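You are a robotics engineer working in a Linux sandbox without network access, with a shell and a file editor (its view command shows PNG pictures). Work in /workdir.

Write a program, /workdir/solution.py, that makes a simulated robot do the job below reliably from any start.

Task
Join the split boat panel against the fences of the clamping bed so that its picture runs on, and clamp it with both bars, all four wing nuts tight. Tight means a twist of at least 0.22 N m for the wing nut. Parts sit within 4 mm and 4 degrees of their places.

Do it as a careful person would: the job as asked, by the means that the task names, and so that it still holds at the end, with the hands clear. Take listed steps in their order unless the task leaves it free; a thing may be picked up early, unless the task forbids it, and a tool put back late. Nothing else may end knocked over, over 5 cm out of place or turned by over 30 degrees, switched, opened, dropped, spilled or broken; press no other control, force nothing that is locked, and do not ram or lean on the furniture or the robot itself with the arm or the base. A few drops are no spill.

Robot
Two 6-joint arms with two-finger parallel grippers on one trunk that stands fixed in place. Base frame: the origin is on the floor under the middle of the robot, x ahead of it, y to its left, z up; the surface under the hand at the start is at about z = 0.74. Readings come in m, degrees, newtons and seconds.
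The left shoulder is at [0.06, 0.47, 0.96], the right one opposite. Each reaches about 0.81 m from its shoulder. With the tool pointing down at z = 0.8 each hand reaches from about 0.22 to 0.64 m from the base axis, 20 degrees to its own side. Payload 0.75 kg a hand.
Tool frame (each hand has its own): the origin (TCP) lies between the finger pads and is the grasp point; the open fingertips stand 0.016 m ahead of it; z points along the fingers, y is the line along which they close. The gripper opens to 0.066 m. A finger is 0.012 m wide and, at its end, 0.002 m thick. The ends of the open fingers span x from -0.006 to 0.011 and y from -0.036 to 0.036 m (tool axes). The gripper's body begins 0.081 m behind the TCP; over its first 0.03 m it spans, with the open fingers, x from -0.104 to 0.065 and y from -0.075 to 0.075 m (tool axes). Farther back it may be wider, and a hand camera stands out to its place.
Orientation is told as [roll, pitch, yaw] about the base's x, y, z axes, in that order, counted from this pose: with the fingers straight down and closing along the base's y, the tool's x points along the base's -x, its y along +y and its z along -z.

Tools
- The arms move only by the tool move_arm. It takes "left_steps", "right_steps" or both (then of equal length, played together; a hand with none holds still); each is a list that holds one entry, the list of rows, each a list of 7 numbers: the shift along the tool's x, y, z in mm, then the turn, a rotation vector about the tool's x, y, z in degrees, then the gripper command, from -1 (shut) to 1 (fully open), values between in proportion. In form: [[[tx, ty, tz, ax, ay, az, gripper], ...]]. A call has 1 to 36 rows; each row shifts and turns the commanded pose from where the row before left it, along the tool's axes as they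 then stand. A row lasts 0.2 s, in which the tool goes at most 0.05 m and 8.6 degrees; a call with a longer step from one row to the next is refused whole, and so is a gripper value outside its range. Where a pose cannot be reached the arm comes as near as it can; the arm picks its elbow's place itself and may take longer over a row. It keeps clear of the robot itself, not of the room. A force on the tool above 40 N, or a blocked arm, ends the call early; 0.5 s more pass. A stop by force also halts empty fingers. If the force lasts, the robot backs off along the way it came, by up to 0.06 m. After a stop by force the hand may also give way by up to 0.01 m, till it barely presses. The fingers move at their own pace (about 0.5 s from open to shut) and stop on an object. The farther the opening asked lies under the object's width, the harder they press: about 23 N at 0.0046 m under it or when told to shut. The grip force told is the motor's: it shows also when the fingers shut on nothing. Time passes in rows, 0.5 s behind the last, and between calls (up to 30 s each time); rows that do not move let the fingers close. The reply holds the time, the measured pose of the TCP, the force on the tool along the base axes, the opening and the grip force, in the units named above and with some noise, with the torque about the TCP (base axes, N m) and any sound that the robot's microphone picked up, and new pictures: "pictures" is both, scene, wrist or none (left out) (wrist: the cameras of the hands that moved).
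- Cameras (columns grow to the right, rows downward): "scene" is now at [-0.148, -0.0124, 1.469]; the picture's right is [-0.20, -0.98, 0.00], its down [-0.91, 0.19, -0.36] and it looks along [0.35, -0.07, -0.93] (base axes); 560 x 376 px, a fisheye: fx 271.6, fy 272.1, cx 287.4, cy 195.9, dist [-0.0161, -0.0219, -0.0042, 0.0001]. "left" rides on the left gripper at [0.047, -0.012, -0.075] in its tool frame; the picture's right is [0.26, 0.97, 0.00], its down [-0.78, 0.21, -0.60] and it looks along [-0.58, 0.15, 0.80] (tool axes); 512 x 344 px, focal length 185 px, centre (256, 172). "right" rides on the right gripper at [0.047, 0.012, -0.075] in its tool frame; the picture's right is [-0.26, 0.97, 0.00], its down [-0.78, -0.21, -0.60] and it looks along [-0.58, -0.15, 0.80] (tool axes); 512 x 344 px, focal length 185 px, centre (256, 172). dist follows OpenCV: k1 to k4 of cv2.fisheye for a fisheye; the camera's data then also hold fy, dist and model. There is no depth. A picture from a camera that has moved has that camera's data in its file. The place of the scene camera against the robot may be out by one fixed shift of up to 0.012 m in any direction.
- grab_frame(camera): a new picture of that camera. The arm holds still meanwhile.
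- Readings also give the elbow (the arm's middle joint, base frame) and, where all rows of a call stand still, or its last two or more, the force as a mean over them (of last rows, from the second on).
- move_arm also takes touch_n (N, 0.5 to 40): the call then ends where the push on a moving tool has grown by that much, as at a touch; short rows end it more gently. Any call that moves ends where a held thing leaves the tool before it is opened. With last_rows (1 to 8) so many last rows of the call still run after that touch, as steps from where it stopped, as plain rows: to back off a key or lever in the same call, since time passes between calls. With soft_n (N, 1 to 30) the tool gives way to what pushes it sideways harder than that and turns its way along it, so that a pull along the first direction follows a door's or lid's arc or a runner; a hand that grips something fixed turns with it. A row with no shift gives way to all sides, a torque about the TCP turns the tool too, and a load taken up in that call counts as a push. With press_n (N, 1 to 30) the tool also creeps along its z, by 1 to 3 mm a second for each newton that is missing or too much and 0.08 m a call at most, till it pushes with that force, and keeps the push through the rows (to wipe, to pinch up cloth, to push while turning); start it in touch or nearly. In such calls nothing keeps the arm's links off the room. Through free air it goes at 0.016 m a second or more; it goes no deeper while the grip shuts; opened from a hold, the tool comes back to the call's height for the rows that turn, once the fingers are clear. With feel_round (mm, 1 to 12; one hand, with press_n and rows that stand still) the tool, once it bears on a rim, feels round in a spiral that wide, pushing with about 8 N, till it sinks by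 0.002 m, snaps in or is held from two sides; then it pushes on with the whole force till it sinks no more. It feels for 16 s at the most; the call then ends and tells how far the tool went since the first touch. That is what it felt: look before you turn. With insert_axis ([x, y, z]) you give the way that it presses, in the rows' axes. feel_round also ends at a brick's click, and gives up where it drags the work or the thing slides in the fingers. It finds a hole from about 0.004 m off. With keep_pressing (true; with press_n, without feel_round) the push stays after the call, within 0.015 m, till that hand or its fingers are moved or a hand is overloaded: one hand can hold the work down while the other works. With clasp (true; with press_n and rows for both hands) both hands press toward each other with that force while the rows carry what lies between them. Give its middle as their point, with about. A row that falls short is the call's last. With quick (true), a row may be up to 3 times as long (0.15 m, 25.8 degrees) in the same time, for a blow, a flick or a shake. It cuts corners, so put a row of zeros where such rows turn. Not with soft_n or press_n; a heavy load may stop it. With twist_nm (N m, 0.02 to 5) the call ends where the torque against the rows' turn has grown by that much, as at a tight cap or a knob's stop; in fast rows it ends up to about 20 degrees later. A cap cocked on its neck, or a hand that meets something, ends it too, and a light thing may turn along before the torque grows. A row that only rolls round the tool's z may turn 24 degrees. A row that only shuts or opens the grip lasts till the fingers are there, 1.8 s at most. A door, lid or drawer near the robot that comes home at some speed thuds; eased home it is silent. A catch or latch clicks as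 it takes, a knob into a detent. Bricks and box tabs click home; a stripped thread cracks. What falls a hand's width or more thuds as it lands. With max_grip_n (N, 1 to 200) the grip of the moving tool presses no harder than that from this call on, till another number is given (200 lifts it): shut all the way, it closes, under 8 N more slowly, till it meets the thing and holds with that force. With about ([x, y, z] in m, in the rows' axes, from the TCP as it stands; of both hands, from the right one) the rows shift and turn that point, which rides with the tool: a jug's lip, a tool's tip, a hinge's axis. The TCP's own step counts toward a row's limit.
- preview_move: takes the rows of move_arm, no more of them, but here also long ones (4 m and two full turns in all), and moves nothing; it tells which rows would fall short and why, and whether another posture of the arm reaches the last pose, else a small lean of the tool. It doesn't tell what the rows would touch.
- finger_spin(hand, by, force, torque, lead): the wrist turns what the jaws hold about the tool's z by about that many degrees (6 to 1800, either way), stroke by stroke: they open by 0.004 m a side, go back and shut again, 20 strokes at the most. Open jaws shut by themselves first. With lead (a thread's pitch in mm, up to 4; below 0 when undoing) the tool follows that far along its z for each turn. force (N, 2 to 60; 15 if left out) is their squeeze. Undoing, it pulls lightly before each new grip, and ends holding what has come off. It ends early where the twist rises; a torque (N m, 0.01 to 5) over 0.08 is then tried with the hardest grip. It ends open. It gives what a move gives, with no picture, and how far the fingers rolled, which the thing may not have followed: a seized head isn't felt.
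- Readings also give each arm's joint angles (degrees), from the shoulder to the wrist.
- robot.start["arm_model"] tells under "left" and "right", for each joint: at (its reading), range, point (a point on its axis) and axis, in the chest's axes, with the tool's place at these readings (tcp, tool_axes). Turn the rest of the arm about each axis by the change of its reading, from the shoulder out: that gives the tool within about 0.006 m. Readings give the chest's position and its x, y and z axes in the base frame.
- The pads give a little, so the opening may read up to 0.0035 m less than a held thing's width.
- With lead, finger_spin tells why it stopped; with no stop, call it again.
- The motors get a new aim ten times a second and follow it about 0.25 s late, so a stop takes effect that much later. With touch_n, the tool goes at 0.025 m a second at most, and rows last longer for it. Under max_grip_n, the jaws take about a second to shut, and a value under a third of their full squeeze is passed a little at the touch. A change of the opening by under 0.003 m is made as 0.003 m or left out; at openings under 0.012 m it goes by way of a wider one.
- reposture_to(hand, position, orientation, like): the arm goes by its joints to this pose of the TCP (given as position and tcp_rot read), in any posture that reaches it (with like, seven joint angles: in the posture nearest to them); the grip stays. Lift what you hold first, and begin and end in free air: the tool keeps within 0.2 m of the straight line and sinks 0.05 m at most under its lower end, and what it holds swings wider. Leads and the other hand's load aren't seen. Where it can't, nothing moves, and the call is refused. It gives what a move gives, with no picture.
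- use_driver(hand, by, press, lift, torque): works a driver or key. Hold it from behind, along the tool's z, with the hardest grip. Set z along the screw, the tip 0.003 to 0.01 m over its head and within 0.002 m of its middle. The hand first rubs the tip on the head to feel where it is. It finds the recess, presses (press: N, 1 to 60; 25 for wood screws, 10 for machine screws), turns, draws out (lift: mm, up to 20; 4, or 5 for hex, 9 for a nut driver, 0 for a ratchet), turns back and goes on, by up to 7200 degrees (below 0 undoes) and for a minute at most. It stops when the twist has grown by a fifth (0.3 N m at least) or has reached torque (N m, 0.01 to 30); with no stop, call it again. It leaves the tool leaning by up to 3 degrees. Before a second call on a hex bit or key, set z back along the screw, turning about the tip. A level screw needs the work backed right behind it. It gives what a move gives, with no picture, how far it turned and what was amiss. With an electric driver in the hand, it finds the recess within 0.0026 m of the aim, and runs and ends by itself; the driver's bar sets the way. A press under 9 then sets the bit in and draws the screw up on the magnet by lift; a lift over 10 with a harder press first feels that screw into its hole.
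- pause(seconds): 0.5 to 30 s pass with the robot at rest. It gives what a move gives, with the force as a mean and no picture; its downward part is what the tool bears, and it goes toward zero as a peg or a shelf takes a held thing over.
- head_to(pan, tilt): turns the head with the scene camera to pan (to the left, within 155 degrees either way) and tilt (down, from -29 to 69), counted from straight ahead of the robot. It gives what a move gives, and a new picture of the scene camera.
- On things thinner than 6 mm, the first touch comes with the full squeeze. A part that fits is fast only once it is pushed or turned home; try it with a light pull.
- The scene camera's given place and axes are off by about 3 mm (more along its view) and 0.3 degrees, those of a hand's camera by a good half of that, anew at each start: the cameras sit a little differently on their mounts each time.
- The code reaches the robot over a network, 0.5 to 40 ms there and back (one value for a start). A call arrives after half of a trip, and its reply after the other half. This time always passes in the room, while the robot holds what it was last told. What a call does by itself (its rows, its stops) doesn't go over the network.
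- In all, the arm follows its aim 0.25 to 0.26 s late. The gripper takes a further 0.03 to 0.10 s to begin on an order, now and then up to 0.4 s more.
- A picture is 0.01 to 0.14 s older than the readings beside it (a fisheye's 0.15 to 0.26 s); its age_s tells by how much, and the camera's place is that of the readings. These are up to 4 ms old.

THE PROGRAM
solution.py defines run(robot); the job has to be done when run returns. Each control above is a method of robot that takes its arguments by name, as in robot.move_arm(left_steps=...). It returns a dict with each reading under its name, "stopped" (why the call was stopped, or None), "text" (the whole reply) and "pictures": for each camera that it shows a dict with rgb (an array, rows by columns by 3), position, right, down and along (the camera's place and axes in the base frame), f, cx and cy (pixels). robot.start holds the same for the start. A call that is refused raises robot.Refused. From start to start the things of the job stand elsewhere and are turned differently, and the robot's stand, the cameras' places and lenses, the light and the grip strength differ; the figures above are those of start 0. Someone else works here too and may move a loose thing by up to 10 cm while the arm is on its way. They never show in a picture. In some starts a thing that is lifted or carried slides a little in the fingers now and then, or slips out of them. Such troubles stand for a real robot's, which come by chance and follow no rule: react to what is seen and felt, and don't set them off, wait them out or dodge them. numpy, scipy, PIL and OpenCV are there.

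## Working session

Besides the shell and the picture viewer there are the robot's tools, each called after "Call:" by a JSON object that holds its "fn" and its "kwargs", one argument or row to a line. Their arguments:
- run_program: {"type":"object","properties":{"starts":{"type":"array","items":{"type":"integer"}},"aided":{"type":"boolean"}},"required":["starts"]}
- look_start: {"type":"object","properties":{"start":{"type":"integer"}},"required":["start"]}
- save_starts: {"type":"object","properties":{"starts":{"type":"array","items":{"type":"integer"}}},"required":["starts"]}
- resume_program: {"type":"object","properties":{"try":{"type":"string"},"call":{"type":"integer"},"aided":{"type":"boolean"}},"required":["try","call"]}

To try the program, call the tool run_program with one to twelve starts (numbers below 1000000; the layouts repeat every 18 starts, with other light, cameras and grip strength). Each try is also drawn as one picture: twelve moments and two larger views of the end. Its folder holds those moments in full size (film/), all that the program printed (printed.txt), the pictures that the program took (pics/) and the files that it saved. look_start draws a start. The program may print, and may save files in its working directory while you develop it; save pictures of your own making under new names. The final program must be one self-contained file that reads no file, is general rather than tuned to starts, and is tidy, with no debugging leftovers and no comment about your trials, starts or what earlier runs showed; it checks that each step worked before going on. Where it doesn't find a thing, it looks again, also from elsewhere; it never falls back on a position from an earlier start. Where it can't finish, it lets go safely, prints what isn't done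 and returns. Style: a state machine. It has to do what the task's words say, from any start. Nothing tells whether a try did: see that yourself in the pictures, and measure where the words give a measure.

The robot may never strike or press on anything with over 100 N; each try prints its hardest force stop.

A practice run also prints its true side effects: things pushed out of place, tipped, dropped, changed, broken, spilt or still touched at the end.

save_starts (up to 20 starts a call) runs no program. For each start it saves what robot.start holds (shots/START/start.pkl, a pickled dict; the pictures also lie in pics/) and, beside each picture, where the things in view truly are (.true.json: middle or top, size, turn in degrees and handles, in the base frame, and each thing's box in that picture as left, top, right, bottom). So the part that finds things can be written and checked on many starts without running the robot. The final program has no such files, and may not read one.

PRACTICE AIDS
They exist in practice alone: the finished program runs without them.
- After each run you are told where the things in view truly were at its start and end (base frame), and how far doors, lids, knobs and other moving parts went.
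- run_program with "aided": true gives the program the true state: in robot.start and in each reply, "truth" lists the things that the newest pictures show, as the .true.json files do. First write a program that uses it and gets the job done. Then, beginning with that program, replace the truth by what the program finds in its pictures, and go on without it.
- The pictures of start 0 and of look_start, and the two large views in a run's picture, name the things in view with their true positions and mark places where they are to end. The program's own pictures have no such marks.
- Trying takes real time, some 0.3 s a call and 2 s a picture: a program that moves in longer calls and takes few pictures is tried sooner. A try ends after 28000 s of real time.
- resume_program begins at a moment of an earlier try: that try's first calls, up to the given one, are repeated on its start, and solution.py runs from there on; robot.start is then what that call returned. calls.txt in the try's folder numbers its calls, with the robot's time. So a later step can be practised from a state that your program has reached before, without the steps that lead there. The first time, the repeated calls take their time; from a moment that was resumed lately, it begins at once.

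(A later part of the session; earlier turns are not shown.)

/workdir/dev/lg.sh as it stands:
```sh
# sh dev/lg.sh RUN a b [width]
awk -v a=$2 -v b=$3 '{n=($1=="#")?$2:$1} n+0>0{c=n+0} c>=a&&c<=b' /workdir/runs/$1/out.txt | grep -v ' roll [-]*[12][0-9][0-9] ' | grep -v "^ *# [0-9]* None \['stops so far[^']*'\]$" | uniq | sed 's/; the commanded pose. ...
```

```bash
cd /workdir; ls runs/048_start96 | grep -v '\.ck' | head -30; cat dev/pv.py; cat dev/rp.py
```

```text
calls.txt
film
film.png
log.pkl
out.txt
pics
printed.txt
solution.py
# python3 pv.py RUN n1 n2 ... : montage of the pictures taken at these calls (a-b: all in the range)
import sys; from rp import *
run=sys.argv[1]; r=Replay(run); ns=[]
for a in sys.argv[2:]:
    ns+=[n for n in sorted(r.files) if int(a.split('-')[0])<=n<=int(a.split('-')[-1])]
ims=[]
for n in ns:
    im=cv2.imread(r.files[n])[::-1,::-1].copy(); cv2.putText(im,'%d %s'%(n,r.files[n].split('_')[-1][0]),(4,18),0,.6,(0,255,255),2); ims.append(im)
c=2 if len(ims)<=4 else 3
while len(ims)%c: ims.append(ims[0]*0)
cv2.imwrite('/workdir/v/a.png',np.vstack([np.hstack(ims[i:i+c]) for i in range(0,len(ims),c)])); print(ns)
"dev-only: replays the replies of an earlier run, for looking into the vision"
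import dev, json
from dev import *
class Replay(Rec):
    def __init__(s,run,n=0):
        s.run='/workdir/runs/'+run; s.log={x[0]:x for x in pickle.load(open(s.run+'/log.pkl','rb'))[1]}; s.n=n; s.t=0; s.truth={}
        calls=[k for k,x in sorted(s.log.items()) if x[1] in('grab_frame','head_to')]; files=sorted(glob.glob(s.run+'/pics/*.png'),key=lambda f:int(os.path.basename(f).split('_')[0]))
        s.files=dict(zip(calls[::-1],files[::-1]))
    def reply(s,n):
        _,name,kw,r=s.log[n]; r={**(s.log[max(k for k in s.log if k<=n and 'time_s' in s.log[k][3])][3]),**r}; r['pictures']={}; s.t=r.get('time_s',0)
        for f in [s.files[n]] if n in s.files else []:
            side=f[:-4].split('_')[-1]; p=json.load(open(f[:-4]+'.json')); p['rgb']=cv2.imread(f)[...,::-1].copy(); r['pictures'][side]=p
        if r.get('truth') and r['pictures']:
            t=r['truth']; t=t['things'] if isinstance(t,dict) else t
            for k in {x['name'] for x in t}: s.truth[k]=[x for x in t if x['name']==k]
        return r
    def __getattr__(s,name):
        def g(**kw):
            s.n+=1; assert s.log[s.n][1]==name,(s.n,name,s.log[s.n][1]); return s.reply(s.n)
        return g
def at(run,n,ck=None):
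    "the job of the last checkpoint before call n, with the arms as at call n"
    r=Replay(run,n); ROBOT[0]=r
    ck=ck or max(k for k in (int(os.path.basename(f)[1:-3]) for f in glob.glob(r.run+'/c*.ck')) if k<=n)
    job=load(r,r.run+'/c%d.ck'%ck)
    for a in job.hands.arms: a.take(r.reply(n))
    return job
def view(job,n):
    r=ROBOT[0]; rep=r.reply(n); side=list(rep['pictures'])[0]; arm=job.hands.arms[side=='right']; arm.take(rep); r.n=n-1
    return arm,job.hands.look(arm)
def looks(run,a,b):
    r=Replay(run); return [n for n in range(a,b+1) if n in r.log and r.log[n][1]=='grab_frame']
def show(ims,cols=2,scale=1): cv2.imwrite('/workdir/v/a.png',mont([np.ascontiguousarray(i[::-1,::-1]) for i in ims],cols,scale))
```

View /workdir/runs/048_start96/film.png

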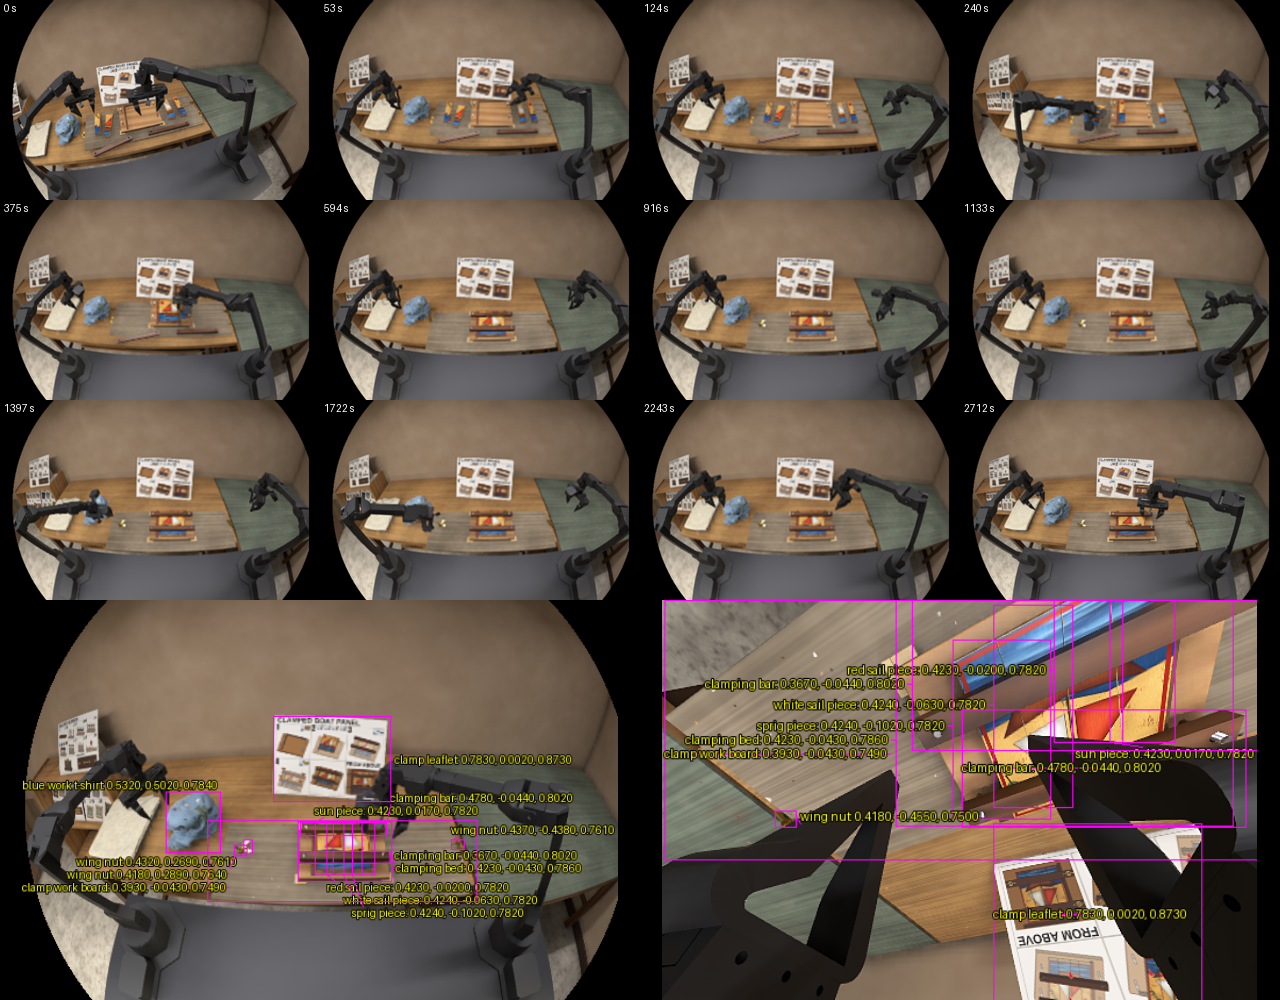

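```bash
cd /workdir; cat src/20_things.py src/60_plan.py src/65_hands.py
```

```text
# -------------------------------------------------------------------------------------- things
# The bed's frame lies under its middle, on the work board; x points away from the robot.
# Every loose thing has its frame at its middle, a wing nut at the middle of its bearing face.

TABLE_WOOD, TABLE_GREEN = (146, 107, 64), (78, 82, 69)
BOARD_GREY = (112, 100, 84)
BED_WOOD, BED_SIDE = (180, 132, 85), (85, 58, 32)
DARK_WOOD, DARK_SIDE = (112, 76, 58), (48, 30, 20)
BAR_WOOD, HOLE_BLACK = (110, 89, 82), (22, 15, 12)
BLOCK_WOOD, BLOCK_SIDE = (185, 155, 105), (90, 72, 45)
STEEL = (105, 88, 72)
BRASS, BRASS_SIDE, BRASS_HOLE = (220, 170, 68), (105, 76, 26), (45, 32, 10)
SKY, SEA, HULL = (192, 147, 77), (86, 122, 156), (158, 90, 63)
SAIL_RED, SAIL_WHITE, LEAF = (187, 71, 50), (195, 190, 178), (120, 122, 62)
BORDER, CUT_FACE = (154, 74, 59), (82, 66, 38)

BOARD_DROP = 12          # the work board's thickness
BED_TOP, FENCE_TOP, STUD_TOP = 20, 27, 69
NEAR, FAR = -55, 55      # the bars' places
STUDS = [(x, y) for x in (NEAR, FAR) for y in (115, -115)]
THICK = 20               # pieces and bars
BAR_WIDTH, BAR_LENGTH, HOLE_RADIUS = 26, 266, 4.8

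# The panel as it lies against the fences: the cuts' y at its near and far ends, and its picture.
PIECE_NAMES = ('sun piece', 'red sail piece', 'white sail piece', 'sprig piece')
CUTS = [(84.8, 84.8), (37.3, 51), (5.5, -3.5), (-44, -35.5), (-82, -82)]
PANEL_X = 1.2
PICTURE = [
    (SEA, [(-26, 86), (-21, 45), (-18.5, 35), (-26, 4), (-28, -3), (-33, -52), (-29, -86), (-96, -86), (-96, 86)]),
    (HULL, [(-25, 63), (-25, 43), (-30, 2), (-20, -41), (-15.5, -63), (-50, -38), (-50, 41)]),
    (SAIL_RED, [(-12, 59), (-14.5, 6.5), (59, 6)]),
    (SAIL_WHITE, [(-14.5, -3.5), (71, -3.5), (-5, -55.5)]),
    (BORDER, box(89.6, 93.3, -80.4, 83)), (BORDER, box(-93.3, -89.6, -80.4, 83)),
    (BORDER, box(-93, 93, 79.3, 83)), (BORDER, box(-93, 93, -80.4, -76.7)),
    (SAIL_RED, ring(68, 63, 12.5)),
    (LEAF, [(86, -40), (86, -52), (44, -76), (36, -70), (38, -62), (68, -43)]),
]


def paint_panel(grain=4):
    """A function that gives the picture's colour at points of the panel."""
    canvas = np.full((200 * grain, 200 * grain, 3), SKY, np.uint8)
    for colour, outline in PICTURE:
        corners = (np.array(outline, float)[:, ::-1] + 100) * grain - 0.5
        cv2.fillPoly(canvas, [np.round(corners * 16).astype(np.int32)], colour, shift=4)
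    return lambda x, y: canvas[((x + 100) * grain).astype(int), ((y + 100) * grain).astype(int)]


def make_piece(left, right, picture=paint_panel()):
    """The model of the strip between two cuts, and its place on the bed."""
    middle = (sum(left) + sum(right)) / 4
    outline = np.array([(-95, left[0]), (-95, right[0]), (95, right[1]), (95, left[1])]) - (0, middle)

    def paint(spots, colour):
        return np.where(spots[:, 2:] > 0, picture(spots[:, 0], spots[:, 1] + middle), colour)

    solid = Solid(slab(outline, -THICK / 2, THICK / 2), (165, 135, 80), CUT_FACE, paint=paint)
    lines = []
    for _, shape in PICTURE[:-2]:
        for a, b in zip(shape, np.roll(shape, -1, 0)):
            line = np.linspace(a, b, 2 + int(np.linalg.norm(b - a))) - (0, middle)
            line = line[solid.gap(np.c_[line, np.zeros(len(line))] * MM) < -2 * MM]
            if len(line) > 1:
                lines.append((line[[0, -1]], THICK / 2, Z))
    return Model([solid], lines), shift(PANEL_X * MM, middle * MM, (BED_TOP + THICK / 2) * MM)


def make_bar():
    def paint(spots, colour):
        return np.where(np.hypot(np.abs(spots[:, :1]) - 115, spots[:, 1:2]) < HOLE_RADIUS, HOLE_BLACK, colour)

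    outline = box(-BAR_LENGTH / 2, BAR_LENGTH / 2, -BAR_WIDTH / 2, BAR_WIDTH / 2)
    rims = [(ring(x, 0, HOLE_RADIUS, 24)[np.arange(25) % 24], side * THICK / 2, side * Z)
            for x in (-115, 115) for side in (-1, 1)]
    return Model([Solid(slab(outline, -THICK / 2, THICK / 2), BAR_WOOD, DARK_SIDE, paint=paint)], rims, shiny=True)


def make_nut():
    def paint(spots, colour):
        return np.where(np.hypot(spots[:, :1], spots[:, 1:2]) < 4, BRASS_HOLE, colour)

    wing = np.array([(8, 1.6), (13, 3.2), (21, 12.4), (21, 24), (14, 24), (7.4, 12)])
    solids = [Solid(slab(ring(0, 0, 9.3, 20), 0, 11), BRASS, BRASS_SIDE, smooth=True, paint=paint)]
    solids += [Solid(carry(turn(0, np.pi / 2), slab(wing * (side, 1), -2.1, 2.1)), BRASS, BRASS_SIDE)
               for side in (-1, 1)]
    rims = [(ring(0, 0, 4, 16)[np.arange(17) % 16], z, normal) for z, normal in ((0, -Z), (11, Z))]
    return Model(solids, rims, spacing=0.5, mesh=4, shiny=True)


def make_bed():
    solids = [Solid(slab(box(-110, 110, -135, 135), 0, BED_TOP), BED_WOOD, BED_SIDE),
              Solid(slab(box(-100, 96.4, 85.2, 97.2), BED_TOP, FENCE_TOP), DARK_WOOD, DARK_SIDE),
              Solid(slab(box(96.4, 108.6, -104.4, 97.2), BED_TOP, FENCE_TOP), DARK_WOOD, DARK_SIDE)]
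    solids += [Solid(slab(ring(x, y, 3.9, 12), BED_TOP, STUD_TOP), STEEL, STEEL, smooth=True) for x, y in STUDS]
    return Model(solids, spacing=2)


def make_board():
    solids = [Solid(slab(box(-180, 120, -400, 400), -BOARD_DROP, 0), BOARD_GREY, (55, 48, 40))]
    for x, y in itertools.product((-1, 1), repeat=2):
        solids += [Solid(slab(box(110.5 * x, 121 * x, 111.5 * y, 146.3 * y), 0, 7), BLOCK_WOOD, BLOCK_SIDE),
                   Solid(slab(box(86 * x, 110.5 * x, 135.5 * y, 146.3 * y), 0, 7), BLOCK_WOOD, BLOCK_SIDE)]
    return Model(solids, spacing=2)


def make_finger(side):
    """A finger in the tool's frame, with the gripper shut."""
    def section(x0, x1, y0, y1):
        return box(x0, x1, y0 * side, y1 * side)

    levels = [(15.5, section(-1, 9, 0, 2)), (-33, section(-21, 16, 4, 23)), (-43, section(-24, 18, 5, 24)),
              (-50, section(-22, 29, 6, 24)), (-58, section(-20, 29, 6, 24)), (-66, section(-18, 22, 7, 24))]
    return Model([Solid(slab(back, low, high, front)) for (high, front), (low, back) in zip(levels, levels[1:])])


def make_palm():
    """The rest of the hand in the tool's frame: rail, the two cameras and the wrist."""
    return Model([Solid(slab(box(-27, 27, -72, 72), -108, -79)),
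                  Solid(slab(box(27, 68, -24, 24), -98, -71)),
                  Solid(slab(box(-95, -27, -23, 23), -135, -96, box(-104, -60, -23, 23))),
                  Solid(slab(box(-30, 30, -30, 30), -220, -108))], spacing=50, mesh=12)


def make_surrounds():
    """The table, and room left for what stands on it behind the board and to its left."""
    return Model([*TABLE.solids,
                  Solid(slab(box(138, 420, -265, 305), -BOARD_DROP, 260, box(215, 420, -265, 305))),
                  Solid(slab(box(-100, 130, 452, 710), -BOARD_DROP, 132, box(-55, 75, 495, 630)))], spacing=500)


PIECES = {name: make_piece(*cuts) for name, cuts in zip(PIECE_NAMES, zip(CUTS, CUTS[1:]))}
BAR, NUT, BED, BOARD = make_bar(), make_nut(), make_bed(), make_board()
BENCH = Model(BED.solids + BOARD.solids, spacing=2)
FINGERS, PALM = {side: make_finger(side) for side in (-1, 1)}, make_palm()
NUT_MIDDLE = np.array([0, 0, 9.5]) * MM
FOREARM = Model([Solid(slab(box(-35, 35, -35, 35), 0, 300))], spacing=50, mesh=25)
TABLE = Model([Solid(slab(box(-900, 900, -900, 900), -99, -BOARD_DROP))], spacing=500)
SURROUNDS = make_surrounds()
BODY = Model([Solid(slab(box(-300, 183, -700, 700), 0, 838))], spacing=500)     # in the robot's frame
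UNSEEN = Model([Solid(slab(box(-260, 220, -520, 520), 0, 75))], spacing=500)     # room for parts not yet found


# ------------------------------------------------------------------------------------ planning

APPROACH = 50 * MM       # how far back along the fingers the hand comes in from
HOVER = 30 * MM          # how far over its place a load is measured
FITS = np.array([(20, 1.5, 0), (13, 1.5, 0), (7, 1.5, 0.7), (7, 0, 4), (7, -2.5, 8)]) * (MM, MM, 1)     # play, room, cost
NUT_SKEWS = [turn(0, a * DEG) @ turn(1, b * DEG) for a in (0, 25, -25) for b in (0, 18, -18)]
LONG_SKEWS = turn(0, np.array([0, 12, -12, 22, -22]) * DEG)


@dataclass
class Hold:
    """A way to hold a thing: the tool's pose in its frame.  Only a firm hold takes it to its place."""
    pose: np.ndarray
    width: float
    cost: float
    firm: bool
    skew: np.ndarray = field(default_factory=ORIGIN.copy)

    @property
    def onset(self):
        """The tool's pose before the fingers close.  A thing that is taken askew turns in them."""
        pad = carry(self.pose, PAD)
        return shift(*pad) @ self.skew @ shift(*-pad) @ self.pose


@dataclass
class Transfer:
    """One pick and place.  The thing is let go at `release`; on a relay it comes to lie at `rest`."""
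    arm: Arm
    hold: Hold
    release: np.ndarray
    rest: np.ndarray


@functools.cache
def holds_of(model):
    def about(place, width, most, cost=0.0, firm=True, back=0):
        return [Hold(place @ turn(1, np.pi - lean * DEG) @ turn(2, flip) @ shift(*-PAD - back * MM * Z), width, cost, firm)
                for lean in range(-most, most + 1, 10) for flip in (0, np.pi)]

    if model is NUT:
        by_boss = about(ORIGIN, 18.6 * MM, 60)
        for hold in by_boss:
            hold.pose[2, 3] += 2.8 * MM - carry(hold.pose, FINGERS[1].corners)[:, 2].min()
        by_wing_tips = about(level(0, 0, 18 * MM, np.pi / 2), 42 * MM, 140, firm=False)
        by_faces = [about(shift(z=5.5 * MM) @ turn(0, -np.pi / 2), 11 * MM, 50, 0.5 + 0.1 * back, False, back)
                    for back in (1, 4.5)]
        return sum(by_faces, by_boss + by_wing_tips)
    holds = []
    for roll in (0, np.pi / 2) if model is BAR else (0,):
        x, y, z = carry(turn(0, roll), model.corners).T
        ends = [x.min(), x.max()]
        left, right = ([side(y[x * end > 0]) for end in ends] for side in (np.max, np.min))
        middles = np.add(left, right) / 2
        for along in np.array([0, -15, 15, -30, 30, -45, 45]) * MM:
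            place = level(along, np.interp(along, ends, middles), z.max() - 8 * MM, np.diff(middles)[0] / np.ptp(x))
            holds += about(turn(0, -roll) @ place, np.interp(along, ends, np.subtract(left, right)), 60,
                           (along / (30 * MM)) ** 2, firm=not roll)
    return holds


def relays(thing, others):
    """Free flat places for a thing to wait at: (release pose, resting pose, cost)."""
    model = thing.model
    if model is NUT:
        xs, ys, step = (-150, -80, 0), (-330, -260, -195, -60, 0, 60, 195, 260, 330), 30
        half, rim, ways = np.array([24, 24]) * MM, 10 * MM, [(tilt, 0) for tilt in (0, -12, 12, -24, 24)] + [(90, 90)]
    else:
        xs, ys, step = (-150, -110, -70, -35, 0), (-300, -240, *range(-200, 201, 25), 240, 300), 15
        half, rim, ways = model.high[:2], 9 * MM, [(0, 0)]
        if model is BAR and abs(thing.pose[2, 2]) < 0.7:
            ways += [(36, 0), (144, 0)]
    x, y, yaw = every(xs, ys, range(0, 360, step))
    places = level(x * MM, y * MM, 0, yaw * DEG)
    chart = Chart([], ORIGIN, SEARCHED, 3 * MM)
    relief = from_above(others, chart.spots)[0]

    def heights(reach):
        grid = every(*(np.linspace(-r, r, 2 + int(r / (2 * MM))) for r in reach)).T
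        cells = (places[:, None, :2, 3] + grid @ places[:, :2, :2].transpose(0, 2, 1) + SEARCHED) / chart.cell
        return relief[tuple(np.moveaxis(cells.round().astype(int), -1, 0))]

    tops = heights(half + rim).max(1)
    free = (heights(np.minimum(half * 0.6, 14 * MM)).min(1) > tops - 1.5 * MM) & (tops > -1 * MM) & (tops < 45 * MM)
    overhang = np.mean(heights(half) < tops[:, None] - 1.5 * MM, 1)
    found = []
    for place, top, loose in zip(places[free], tops[free], overhang[free]):
        cost = np.linalg.norm(place[:2, 3] - thing.pose[:2, 3]) + 10 * top + 2 * loose
        for tilts in np.array(ways) * DEG:
            poses = [place @ shift(z=top - carry(stance, model.corners)[:, 2].min()) @ stance for stance in turn(0, tilts)]
            found.append((*poses, cost + 4 * np.sin(tilts[0] - tilts[1]) ** 2))
    return found


class Planner(Lookout):
    """Chooses arms, holds and relays that bring a thing to its place."""

    def play_room(self, arm, thing, pose, hold):
        """How much wider than a thing the fingers can open around it, and the cost of so tight a fit.

        The fingertips may graze what the thing rests on.  Without room for the hand the cost is infinite.
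        """
        tool, scenery = pose @ hold.onset, self.scenery(thing)
        way_in = [arm.joints(tool @ shift(z=-back)) for back in (0, APPROACH / 3, APPROACH)]
        way_up = [arm.joints(shift(z=height) @ tool) for height in (HOVER / 2, HOVER)]
        if any(q is None for q in way_in + way_up):
            return 0, np.inf
        sunk = np.clip(-clearance(carry(pose, thing.model.corners), scenery), 0, 4 * MM)
        scenery = [(model, shift(z=-sunk - 1.5 * MM) @ place) for model, place in scenery]
        if clearance(carry(tool, PALM.skin), scenery) > 4 * MM:
            for extra, needed, cost in FITS:
                opening = min(hold.width + extra, FULL_OPENING)
                if all(arm.room(q, scenery + [(thing.model, pose)], opening) > needed for q in way_in) \
                        and all(arm.room(q, scenery, hold.width) > needed for q in way_up):
                    return extra, cost
        return 0, np.inf

    def strains(self, thing, poses):
        """How awkward each hold is for each arm, with a thing at each of these poses."""
        tools = np.array([hold.pose for hold in holds_of(thing.model)])
        table = np.zeros((2, len(poses), len(tools)), np.float32)
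        for first in range(0, len(poses), 40):
            part = np.array(poses[first:first + 40])[:, None]
            tool = part @ tools
            bottom, hand_bottom = ((pose[..., 2, :3] @ model.corners.T).min(-1) + pose[..., 2, 3]
                                   for pose, model in ((part, thing.model), (tool, PALM)))
            possible = (hand_bottom > bottom + 4 * MM) & (tool[..., 2, 2] < -np.cos(62 * DEG))
            for arm, rows in zip(self.arms, table[:, first:first + 40]):
                sight = tool[possible][:, 2, :3] @ unit(arm.camera[:3, 3] - PAD)
                rows[:], rows[possible] = np.inf, arm.strain(tool[possible]) + 0.8 * (1 - sight)
        return table

    def onsets(self, thing):
        """For each arm and hold, the cost of taking a thing as it lies, and the hold with the skew that it needs."""
        holds = holds_of(thing.model)
        costs, skewed = np.full((2, len(holds)), np.inf), {}
        for skew in NUT_SKEWS if thing.model is NUT else LONG_SKEWS:
            strains = self.strains(thing, [thing.pose @ skew])[:, 0] + apart(skew, ORIGIN)[1] / (7 * DEG)
            for a, h in np.argwhere(strains < costs):
                hold = replace(holds[h], skew=skew)
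                cost = strains[a, h] + self.play_room(self.arms[a], thing, thing.pose, hold)[1]
                if cost < costs[a, h]:
                    costs[a, h], skewed[a, h] = cost, hold
            if costs.min() < 5:
                break
        return costs, skewed

    def plan(self, thing, goals):
        """The cost and the transfers of the easiest way to one of the goals.

        A goal is a list of poses through which the thing is led in one hold, and a cost.
        After repeated troubles with a thing, chance has a say, so that other holds are tried.
        """
        holds = holds_of(thing.model)
        releases, rests, costs = zip(*((way[0], None, cost) for way, cost in goals), *relays(thing, self.placed(thing)))
        starts = (thing.pose, *rests[len(goals):])
        put = self.strains(thing, releases)
        worst = np.max([self.strains(thing, poses) for poses in zip(*(way for way, _ in goals))], 0)
        put[:, :len(goals)] += np.where([hold.firm for hold in holds], 0.5 * worst, np.inf)
        put += np.float32(costs)[:, None]
        get = self.strains(thing, starts)
        get[:, 0], skewed = self.onsets(thing)
        get += np.float32([4 + hold.cost for hold in holds])
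        get += np.clip(thing.troubles - 1, 0, 3) * np.random.default_rng(thing.troubles).random(get[:, :1].shape)

        @functools.cache
        def roomy(taking, a, k, h):
            table, poses = (get, starts) if taking else (put, releases)
            if self.play_room(self.arms[a], thing, poses[k], holds[h])[1] > 1:
                table[a, k, h] = np.inf
            return np.isfinite(table[a, k, h])

        for _ in range(600):
            ahead = np.where(np.arange(len(releases)) < len(goals), 0, np.inf).astype(np.float32)
            for _ in range(4):
                onward = put + ahead[:, None]
                totals = get + onward.min(1)[:, None]
                ahead[len(goals):] = totals.min((0, 2))[1:]
            if not np.isfinite(totals[:, 0].min()):
                break
            steps, start = [], 0
            while len(steps) < 4:
                a, h = np.unravel_index(totals[:, start].argmin(), totals[:, start].shape)
                k = onward[a, :, h].argmin()
                if not (start == 0 or roomy(True, a, start, h)) & roomy(False, a, k, h):
                    break
                steps.append(Transfer(self.arms[a], holds[h] if start else skewed[a, h], releases[k], rests[k]))
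                if k < len(goals):
                    return totals[:, 0].min(), steps
                start = k - len(goals) + 1
        return np.inf, []


# ------------------------------------------------------------------------------------ handling

class Hands(Planner):
    """Takes, carries, sets down and pushes things."""

    def grasp(self, arm, thing, hold):
        self.call_on(arm)
        for _ in range(3):
            expected, (extra, tightness) = thing.pose, self.play_room(arm, thing, thing.pose, hold)
            if not extra:
                raise Trouble(f'there is no room to take the {thing.name} that way')
            arm.opening = min(hold.width + extra, FULL_OPENING)
            self.travel(arm, arm.joints(thing.pose @ hold.onset @ shift(z=-APPROACH)), rest=2)
            if not self.track(thing, [self.look(arm)]):
                self.lose(thing)
            if apart(expected, thing.pose)[0] < 8 * MM:
                break
        tool = thing.pose @ hold.onset
        arm.settle(tool @ shift(z=-18 * MM), 3 * MM)
        if tightness > 1:
            arm.slide(tool, 6 * MM, rest=1, touching=True)
        else:
            arm.settle(tool, tries=2)
        miss = (inverse(arm.pose) @ tool)[:3, 3]
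        arm.grip(0)
        if abs(arm.width + 1.5 * MM - hold.width) > 4 * MM:
            thing.known = False
            arm.grip(min(hold.width + extra, FULL_OPENING))
            raise Trouble(f'the fingers did not close on the {thing.name} as they should')
        thing.grip = shift(miss[0], 0, miss[2]) @ inverse(hold.pose)

    def take(self, arm, thing, hold):
        self.grasp(arm, thing, hold)
        arm.load = thing
        arm.slide(shift(z=HOVER) @ arm.pose, 12 * MM)

    def bring(self, arm, pose):
        """Carry the load to a pose in the air, and see how it sits in the hand there."""
        self.travel(arm, arm.joints(pose @ inverse(arm.load.grip), 1 * DEG), rest=2)
        self.measure_grip(arm)

    def set_down(self, arm, release, rest, snug=None):
        """Land the load at a pose, slide it on by `snug` and let go; it should then lie at `rest`."""
        tool = release @ inverse(arm.load.grip)
        arm.settle(shift(z=12 * MM) @ tool, 2.5 * MM)
        arm.settle(shift(z=3 * MM) @ tool, tries=2)
        arm.slide(shift(z=-4 * MM) @ tool, 3 * MM, rest=1, touching=True)
        if snug is not None:
            arm.slide(shift(*snug + (arm.pose - tool)[2, 3] * Z) @ tool, 3 * MM, rest=1, touching=True)
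        miss = (arm.pose @ arm.load.grip)[:2, 3] - release[:2, 3]
        self.let_go(arm, shift(*miss) @ rest)

    def put_aside(self, arm):
        """Set the load down at a free place; whether there is one in reach."""
        thing, others = arm.load, self.placed(arm.load)
        hold, places = Hold(inverse(thing.grip), arm.width + 1.5 * MM, 0, False), relays(thing, others)
        costs = arm.strain(np.array([release for release, *_ in places]) @ hold.pose) + [cost for *_, cost in places]
        for k in np.argsort(costs)[:min(40, np.isfinite(costs).sum())]:
            release, rest, _ = places[k]
            above = arm.joints(shift(z=HOVER) @ release @ hold.pose)
            if self.play_room(arm, thing, release, hold)[1] < 1 and self.route(arm, above):
                self.travel(arm, above)
                self.set_down(arm, release, rest)
                return True
        return False

    def put_down(self, arm):
        """Lower the load onto what is beneath it, and let go."""
        others, points = self.placed(arm.load), carry(arm.load.pose, arm.load.model.skin)
        gap = np.min(points[:, 2] - from_above(others, points)[0])
        arm.dip(PAD, carry(arm.pose, PAD)[2] - gap - 2 * MM, 8 * MM)
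        self.let_go(arm, arm.pose @ arm.load.grip)

    def let_go(self, arm, rest, extra=8 * MM):
        thing, arm.load = arm.load, None
        thing.pose, thing.close = rest, False
        arm.grip(min(arm.width + 1.5 * MM + extra, FULL_OPENING))
        self.withdraw(arm)

    def withdraw(self, arm):
        """Draw the empty fingers back the way they point; from close to the robot's body, up and away."""
        if arm.width > arm.opening + 3 * MM:
            arm.grip(min(arm.width + 12 * MM, FULL_OPENING))
        try:
            way = arm.line(arm.pose @ shift(z=-35 * MM))
        except Trouble:
            way = [arm.q - np.eye(6)[1] * 4 * DEG]
        if arm.room(way[-1], [(BODY, self.base)]) > 0 and not arm.play(way, 15 * MM)['stopped']:
            return
        away = arm.joints(shift(*(Z + 0.5 * self.base[:3, 0]) * 40 * MM) @ arm.pose, 0.0)
        if away is None or arm.play([away], 48 * MM)['stopped']:
            raise Trouble(f'the {arm.side} hand is caught')

    def pushers(self, thing, point, way, distance):
        """Arms and poses in which the shut fingertips touch a point on a thing's side, the easiest first."""
        tips = np.concatenate([finger.skin for finger in FINGERS.values()])
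        obstacles, found = self.scenery(thing), []
        for azimuth, lean, roll in every(range(-90, 91, 30), (0, 15, 30, 45), range(-180, 180, 45)).T * DEG:
            tool = aim(np.zeros(3), heading(way) + azimuth, lean, roll)
            points = carry(tool, tips)
            points[:, 2] -= (lowest := points[:, 2].min())
            front = max(points[points[:, 2] < 14 * MM], key=lambda spot: spot @ way)
            tool = shift(*point - (front[0], front[1], lowest + 3 * MM)) @ tool
            for arm in self.arms:
                strain = max(arm.strain(shift(*way * along) @ tool) for along in (-8 * MM, distance + 8 * MM))
                travel = np.abs((arm.reach(tool)[0] - arm.q) * LEVERS).max()
                if np.isfinite(strain):
                    found.append((strain + 0.4 * travel + 0.2 * abs(azimuth), arm, tool))
        for _, arm, tool in sorted(found, key=lambda option: option[0]):
            start = shift(*-way * 6 * MM) @ tool
            way_in = [arm.joints(pose) for pose in (shift(z=HOVER) @ start, start, shift(*way * distance) @ tool)]
            if all(q is not None and arm.room(q, obstacles, 0) > 4 * MM for q in way_in):
                yield arm, tool

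    def push(self, thing, point, way, distance, beyond):
        """Push a point on a thing's side by a distance, to a stop, aiming a little beyond it."""
        arm, tool = next(self.pushers(thing, carry(thing.pose, point), way, distance), (None, None))
        if arm is None:
            raise Trouble(f'neither arm can push the {thing.name}')
        self.call_on(arm).opening = 0
        start, end = shift(*-way * 6 * MM) @ tool, shift(*way * distance) @ tool
        self.travel(arm, arm.joints(shift(z=HOVER) @ start), rest=1)
        arm.settle(shift(z=15 * MM) @ start, 3 * MM)
        arm.settle(start, 2 * MM, 2)
        for more in (0, 2.5 * MM):
            arm.slide(shift(*way * (beyond + more)) @ end, 5 * MM, rest=1, touching=True)
            if (arm.pose[:3, 3] - end[:3, 3]) @ way > 0:
                break
        arm.slide(shift(*-way * 6 * MM) @ end, 10 * MM)
        arm.slide(shift(*-way * 6 * MM + HOVER * Z) @ end)
        thing.pose = shift(*way * distance) @ thing.pose
        return arm
```

```bash
cd /workdir; sh dev/lg.sh 048_start96 335 600 210 | grep -v 'settle\|aimed' | head -120
```

```text
 335 579 register [ 0.8 1.01 -0.38 -0.06 -0.12 0.3 ] s0.56 n177
 335 579 TRACK FAILED sun piece (-0.5,64.6,30.0|-0.0/0.0) s0.58 n13 TRUE (-1,60,30|-89/0)
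 335 579 track red sail piece (0.4,21.9,30.1|-0.2/0.0) s0.68 n204 TRUE (0,23,30|-89/0)
 335 579 track white sail piece (0.5,-20.5,30.0|-0.1/0.0) s0.66 n136 TRUE (0,-20,30|-89/0)
 335 579 track sprig piece (0.5,-60.6,30.0|0.3/0.0) s0.70 n102 TRUE (1,-59,30|-89/0)
 337 582 register [ 1.03 0.12 -0.23 0.1 -0.22 0.16] s0.69 n188
 337 582 track sun piece (-0.6,64.8,30.0|-0.1/0.0) s0.49 n109 TRUE (-1,60,30|-89/0)
 339 585 register [ 0.09 0.89 2.67 0.37 -0.05 0.33] s0.52 n243
 339 585 track clamping bar (54.7,-1.0,47.6|-90.1/1.2) s0.84 n145 TRUE (-56,-2,50|-89/0) (54,-1,50|91/0)
 339 585 plan wing nut (49.3,417.5,-2.3|-12.9/85.8) 16.7 l skew w42 47>46 (0.0,330.0,3.8|-120.0/24.0) ; l w18 10>10 (-55.0,115.0,69.0|165.0/0.0)
 339 585 plan wing nut (138.9,417.9,0.7|108.1/116.3) 19.4 l skew w11 18>20 (0.0,330.0,9.3|120.0/90.0) ; l w42 30>35 (0.0,330.0,3.8|-120.0/24.0) ; l w18 10>10 (-55.0,115.0,69.0|165.0/0.0)
 344 602 identify win(46.5,417.6,-1.3|-30.9/85.8)
 344 602 plan wing nut (46.5,417.6,-1.3|-30.9/85.8) 19.7 l w42 34>35 (0.0,330.0,3.8|-150.0/24.0) ; l w18 10>10 (-55.0,115.0,69.0|165.0/0.0)
 344 602 plan wing nut (138.9,417.9,0.7|108.1/116.3) 19.4 l skew w11 18>20 (0.0,330.0,9.3|120.0/90.0) ; l w42 30>35 (0.0,330.0,3.8|-120.0/24.0) ; l w18 10>10 (-55.0,115.0,69.0|165.0/0.0)
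 348 613 identify win(140.1,417.8,1.4|109.6/118.4)
 348 613 plan wing nut (46.5,417.6,-1.3|-30.9/85.8) 19.7 l w42 34>35 (0.0,330.0,3.8|-150.0/24.0) ; l w18 10>10 (-55.0,115.0,69.0|165.0/0.0)
 348 613 plan wing nut (140.1,417.8,1.4|109.6/118.4) 19.5 l skew w11 19>20 (0.0,330.0,9.3|120.0/90.0) ; l w42 30>35 (0.0,330.0,3.8|-120.0/24.0) ; l w18 10>10 (-55.0,115.0,69.0|165.0/0.0)
 350 620 track wing nut (140.5,417.4,1.8|110.1/118.7) s0.91 n108 TRUE (149,422,-4|111/118) (15,-395,9|-122/90) (40,408,-2|-30/86) (-4,-412,-2|-125/88)
 356 627 register [-1.28 -0.27 0.29 -0.21 0.28 0.06] s0.61 n73
 356 627 grip change [-1.15 0.02 -0.87 -0.15 5.34 0.83] s0.96 n65 w 10.6 (0.5,334.6,41.5|118.9/89.6) TRUE (9,341,39|120/88) (15,-395,9|-122/90) (40,408,-2|-30/86) (-4,-412,-2|-125/88)
 360 632 let go (0.6,329.8,11.9|119.8/89.8)
 362 634 plan wing nut (46.5,417.6,-1.3|-30.9/85.8) 19.7 l w42 34>35 (0.0,260.0,3.8|-90.0/24.0) ; l w18 0>0 (-55.0,115.0,69.0|-30.0/0.0)
 362 634 plan wing nut (0.6,329.8,9.3|120.0/90.0) 10.5 l w42 30>35 (0.0,330.0,3.8|-120.0/24.0) ; l w18 10>10 (-55.0,115.0,69.0|165.0/0.0)
 367 643 identify win(3.7,335.1,13.9|113.0/117.9)
 367 643 plan wing nut (46.5,417.6,-1.3|-30.9/85.8) 19.7 l w42 34>35 (0.0,260.0,3.8|-90.0/24.0) ; l w18 0>0 (-55.0,115.0,69.0|-30.0/0.0)
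 367 643 plan wing nut (3.7,335.1,13.9|113.0/117.9) 15.1 l w42 7>19 (0.0,330.0,9.3|30.0/90.0) ; l w42 30>35 (0.0,330.0,3.8|-120.0/24.0) ; l w18 10>10 (-55.0,115.0,69.0|165.0/0.0)
 369 652 track wing nut (3.5,334.1,14.1|113.1/118.0) s0.96 n112 TRUE (12,339,8|113/118) (15,-395,9|-122/90) (40,408,-2|-30/86) (-4,-412,-2|-125/88)
 376 666 register [-1.04 0.33 -0.64 -0.01 0.2 0.16] s0.63 n71
 376 666 grip change [ 0.3 0.19 -1.07 0.13 -1.03 0.59] s0.89 n134 w 40.7 (0.9,328.4,42.6|29.1/90.5) TRUE (4,320,40|30/89) (15,-394,9|-122/90) (40,409,-2|-30/86) (-4,-411,-2|-125/88)
 379 670 let go (1.9,328.2,10.5|29.7/89.3)
 381 672 plan wing nut (46.5,417.6,-1.3|-30.9/85.8) 19.7 l w42 34>35 (0.0,260.0,3.8|-90.0/24.0) ; l w18 0>0 (-55.0,115.0,69.0|-30.0/0.0)
 381 672 plan wing nut (1.9,328.2,9.3|30.0/90.0) 10.5 l w42 30>35 (0.0,330.0,3.8|-120.0/24.0) ; l w18 10>10 (-55.0,115.0,69.0|165.0/0.0)
 386 685 identify win?
 386 685 plan wing nut (46.5,417.6,-1.3|-30.9/85.8) 19.7 l w42 34>35 (0.0,330.0,3.8|-150.0/24.0) ; l w18 10>10 (-55.0,115.0,69.0|165.0/0.0)
 388 689 track wing nut (47.2,417.4,-1.0|-30.4/86.3) s0.88 n120 TRUE (5,319,9|31/90) (15,-394,9|-122/90) (40,409,-2|-30/86) (-4,-411,-2|-125/88)
 # 390 stopped in row 4 (left hand): the force on the tool passed its limit at 49 N (the readings are from after the stop)
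Trouble: the left arm was stopped: stopped in row 4 (left hand): the force on the tool passed its limit at 49 N (the readings are from after the stop)
 390 693 recover s0.88 n120
 394 702 bench moved (0.9,0.1,-0.5|0.4/0.1) s0.57 n188 now [426.92 -41.82] [0.422, -0.044, 0.786]
 396 703 register [-0.3 0.24 -0.11 0.04 -0.01 -0.05] s0.54 n186
 396 703 track sun piece (-0.2,65.0,30.0|-0.1/0.0) s0.54 n49 TRUE (-1,61,30|-89/0)
 396 703 track red sail piece (0.6,22.2,30.1|-0.3/0.0) s0.65 n202 TRUE (0,24,30|-89/0)
 396 703 track white sail piece (0.6,-20.3,30.0|0.1/0.0) s0.66 n132 TRUE (1,-19,30|-89/0)
 396 703 track sprig piece (0.4,-60.6,30.0|-0.2/0.0) s0.68 n106 TRUE (1,-58,30|-89/0)
 402 717 identify win(49.1,416.9,-1.2|-30.3/86.3)
 402 717 plan wing nut (49.1,416.9,-1.2|-30.3/86.3) 17.9 l skew w42 20>27 (0.0,330.0,1.9|-90.0/12.0) ; l w18 0>0 (-55.0,115.0,69.0|-30.0/0.0)
 404 726 track wing nut (49.1,417.2,-1.2|-30.7/86.2) s0.89 n120 TRUE (15,-394,9|-122/90) (40,409,-2|-30/86) (-4,-411,-2|-125/88)
 410 736 register [-1.34 -0.36 0.95 -0.15 0.18 -0.22] s0.88 n101
 410 736 grip change [ -0.04 -0.42 3.24 2.74 -25.18 7.93] s0.61 n71 w 42.1 (7.7,328.8,29.6|-96.6/38.1) TRUE (5,319,9|31/90) (15,-394,9|-122/90) (-3,332,41|-94/41) (-4,-411,-2|-125/88)
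 414 742 let go (-0.7,328.1,2.0|-90.4/12.1)
 421 751 identify win(-9.8,322.5,13.9|-121.0/118.7)
 421 751 plan wing nut (-9.8,322.5,13.9|-121.0/118.7) 15.2 l w42 1>29 (0.0,330.0,9.3|-150.0/90.0) ; l w42 19>46 (0.0,330.0,3.8|-120.0/24.0) ; l w18 10>10 (-55.0,115.0,69.0|165.0/0.0)
 423 754 track wing nut (-10.5,322.0,14.8|-121.3/118.2) s0.89 n108 TRUE (9,313,9|21/90) (15,-394,9|-122/90) (-22,329,8|-121/118) (-4,-411,-2|-125/88)
 429 762 register [-2.02 -1. 0.46 -0.12 0.14 -0.34] s0.87 n88
 429 762 grip change [-0.1 -0.13 -0.67 0.11 -0.28 0.83] s0.96 n123 w 40.7 (-0.6,329.8,37.5|-150.0/90.0) TRUE (9,313,9|21/90) (15,-394,9|-122/90) (-10,342,35|-149/89) (-4,-411,-2|-125/88)
 432 766 let go (0.7,330.0,11.0|-150.0/90.0)
 439 774 identify win(9.3,323.1,9.9|19.5/90.1)
 439 774 plan wing nut (9.3,323.1,9.9|19.5/90.1) 15.4 l w11 0>19 (0.0,330.0,9.3|30.0/90.0) ; l w42 30>35 (0.0,330.0,3.8|-120.0/24.0) ; l w18 10>10 (-55.0,115.0,69.0|165.0/0.0)
 441 778 track wing nut (9.0,322.8,10.7|20.0/89.5) s0.96 n106 TRUE (9,313,9|21/90) (15,-394,9|-122/90) (-9,342,9|-149/90) (-4,-411,-2|-125/88)
 # 444 stopped in row 4 (left hand): the force on the tool passed its limit at 40 N (the readings are from after the stop)
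Trouble: the left arm was stopped: stopped in row 4 (left hand): the force on the tool passed its limit at 40 N (the readings are from after the stop)
 444 783 recover s0.96 n106
 448 790 bench moved (9.1,1.4,0.6|-1.4/0.3) s0.41 n154 now [434.88 -40.67] [0.422, -0.044, 0.786]
 450 791 register [-6. 0.06 2.48 0.09 0.69 0.82] s0.37 n129
 450 791 track sun piece (-2.7,61.8,30.0|0.2/0.0) s0.37 n17 TRUE (-1,61,30|-89/0)
 450 791 track red sail piece (-2.1,20.4,30.0|0.2/0.0) s0.61 n147 TRUE (0,24,30|-89/0)
 450 791 track white sail piece (-1.3,-21.8,30.0|0.3/0.0) s0.50 n106 TRUE (1,-19,30|-89/0)
 450 791 track sprig piece (-0.4,-61.3,30.0|0.2/0.0) s0.61 n96 TRUE (1,-58,30|-89/0)
 450 791 push sun piece [1. 0. 0.] 3.9
 457 803 by right lean 0
 460 807 register [-4.23 -0.38 -0.31 -0.28 0.5 0.89] s0.59 n204
 460 807 track sun piece (-0.0,63.7,30.0|0.5/0.0) s0.78 n94 TRUE (0,60,30|-89/0)
 460 807 track red sail piece (-0.9,21.1,30.0|0.1/0.0) s0.62 n126 TRUE (0,23,30|-89/0)
 460 807 track white sail piece (-0.6,-21.6,30.0|0.8/0.0) s0.68 n110 TRUE (1,-20,30|-89/0)
 460 807 track sprig piece (-0.1,-62.0,30.0|0.4/0.0) s0.70 n140 TRUE (1,-59,30|-89/0)
 466 818 identify win?
 466 818 plan wing nut (16.0,-402.2,11.5|-122.9/95.7) 12.0 r w42 35>35 (-150.0,0.0,3.8|-90.0/24.0) ; l w18 0>0 (-55.0,115.0,69.0|-30.0/0.0)
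 466 818 plan wing nut (5.1,-421.2,-2.9|-157.4/77.3) 18.6 r skew w42 22>10 (0.0,-330.0,9.3|90.0/90.0) ; r w42 40>25 (-150.0,0.0,3.8|-90.0/24.0) ; l w18 0>0 (-55.0,115.0,69.0|-30.0/0.0)
 471 835 identify win?
 471 835 plan wing nut (5.1,-421.2,-2.9|-157.4/77.3) 16.2 r w11 20>10 (0.0,-330.0,9.3|120.0/90.0) ; r w42 40>25 (-150.0,0.0,3.8|-90.0/24.0) ; l w18 0>0 (-55.0,115.0,69.0|-30.0/0.0)
 476 848 identify win?
 482 863 identify win(3.3,-420.5,-1.4|-124.6/89.4)
 482 863 plan wing nut (3.3,-420.5,-1.4|-124.6/89.4) 15.9 r w11 0>20 (0.0,-330.0,9.3|120.0/90.0) ; r w42 40>25 (-150.0,0.0,3.8|-90.0/24.0) ; l w18 0>0 (-55.0,115.0,69.0|-30.0/0.0)
 486 870 identify win?
 493 882 identify win?
 514 916 identify win?
 521 929 identify win?
 542 961 identify win?
 549 979 identify win?
 571 1015 identify win?
Trouble: the wing nut is not to be seen.
 571 1015 recover s0.34 n55
 573 1020 bench moved (-3.7,-0.3,0.2|1.0/0.1) s0.61 n198 now [428.09 -40.91] [0.423, -0.043, 0.786]
 580 1033 identify win?
```

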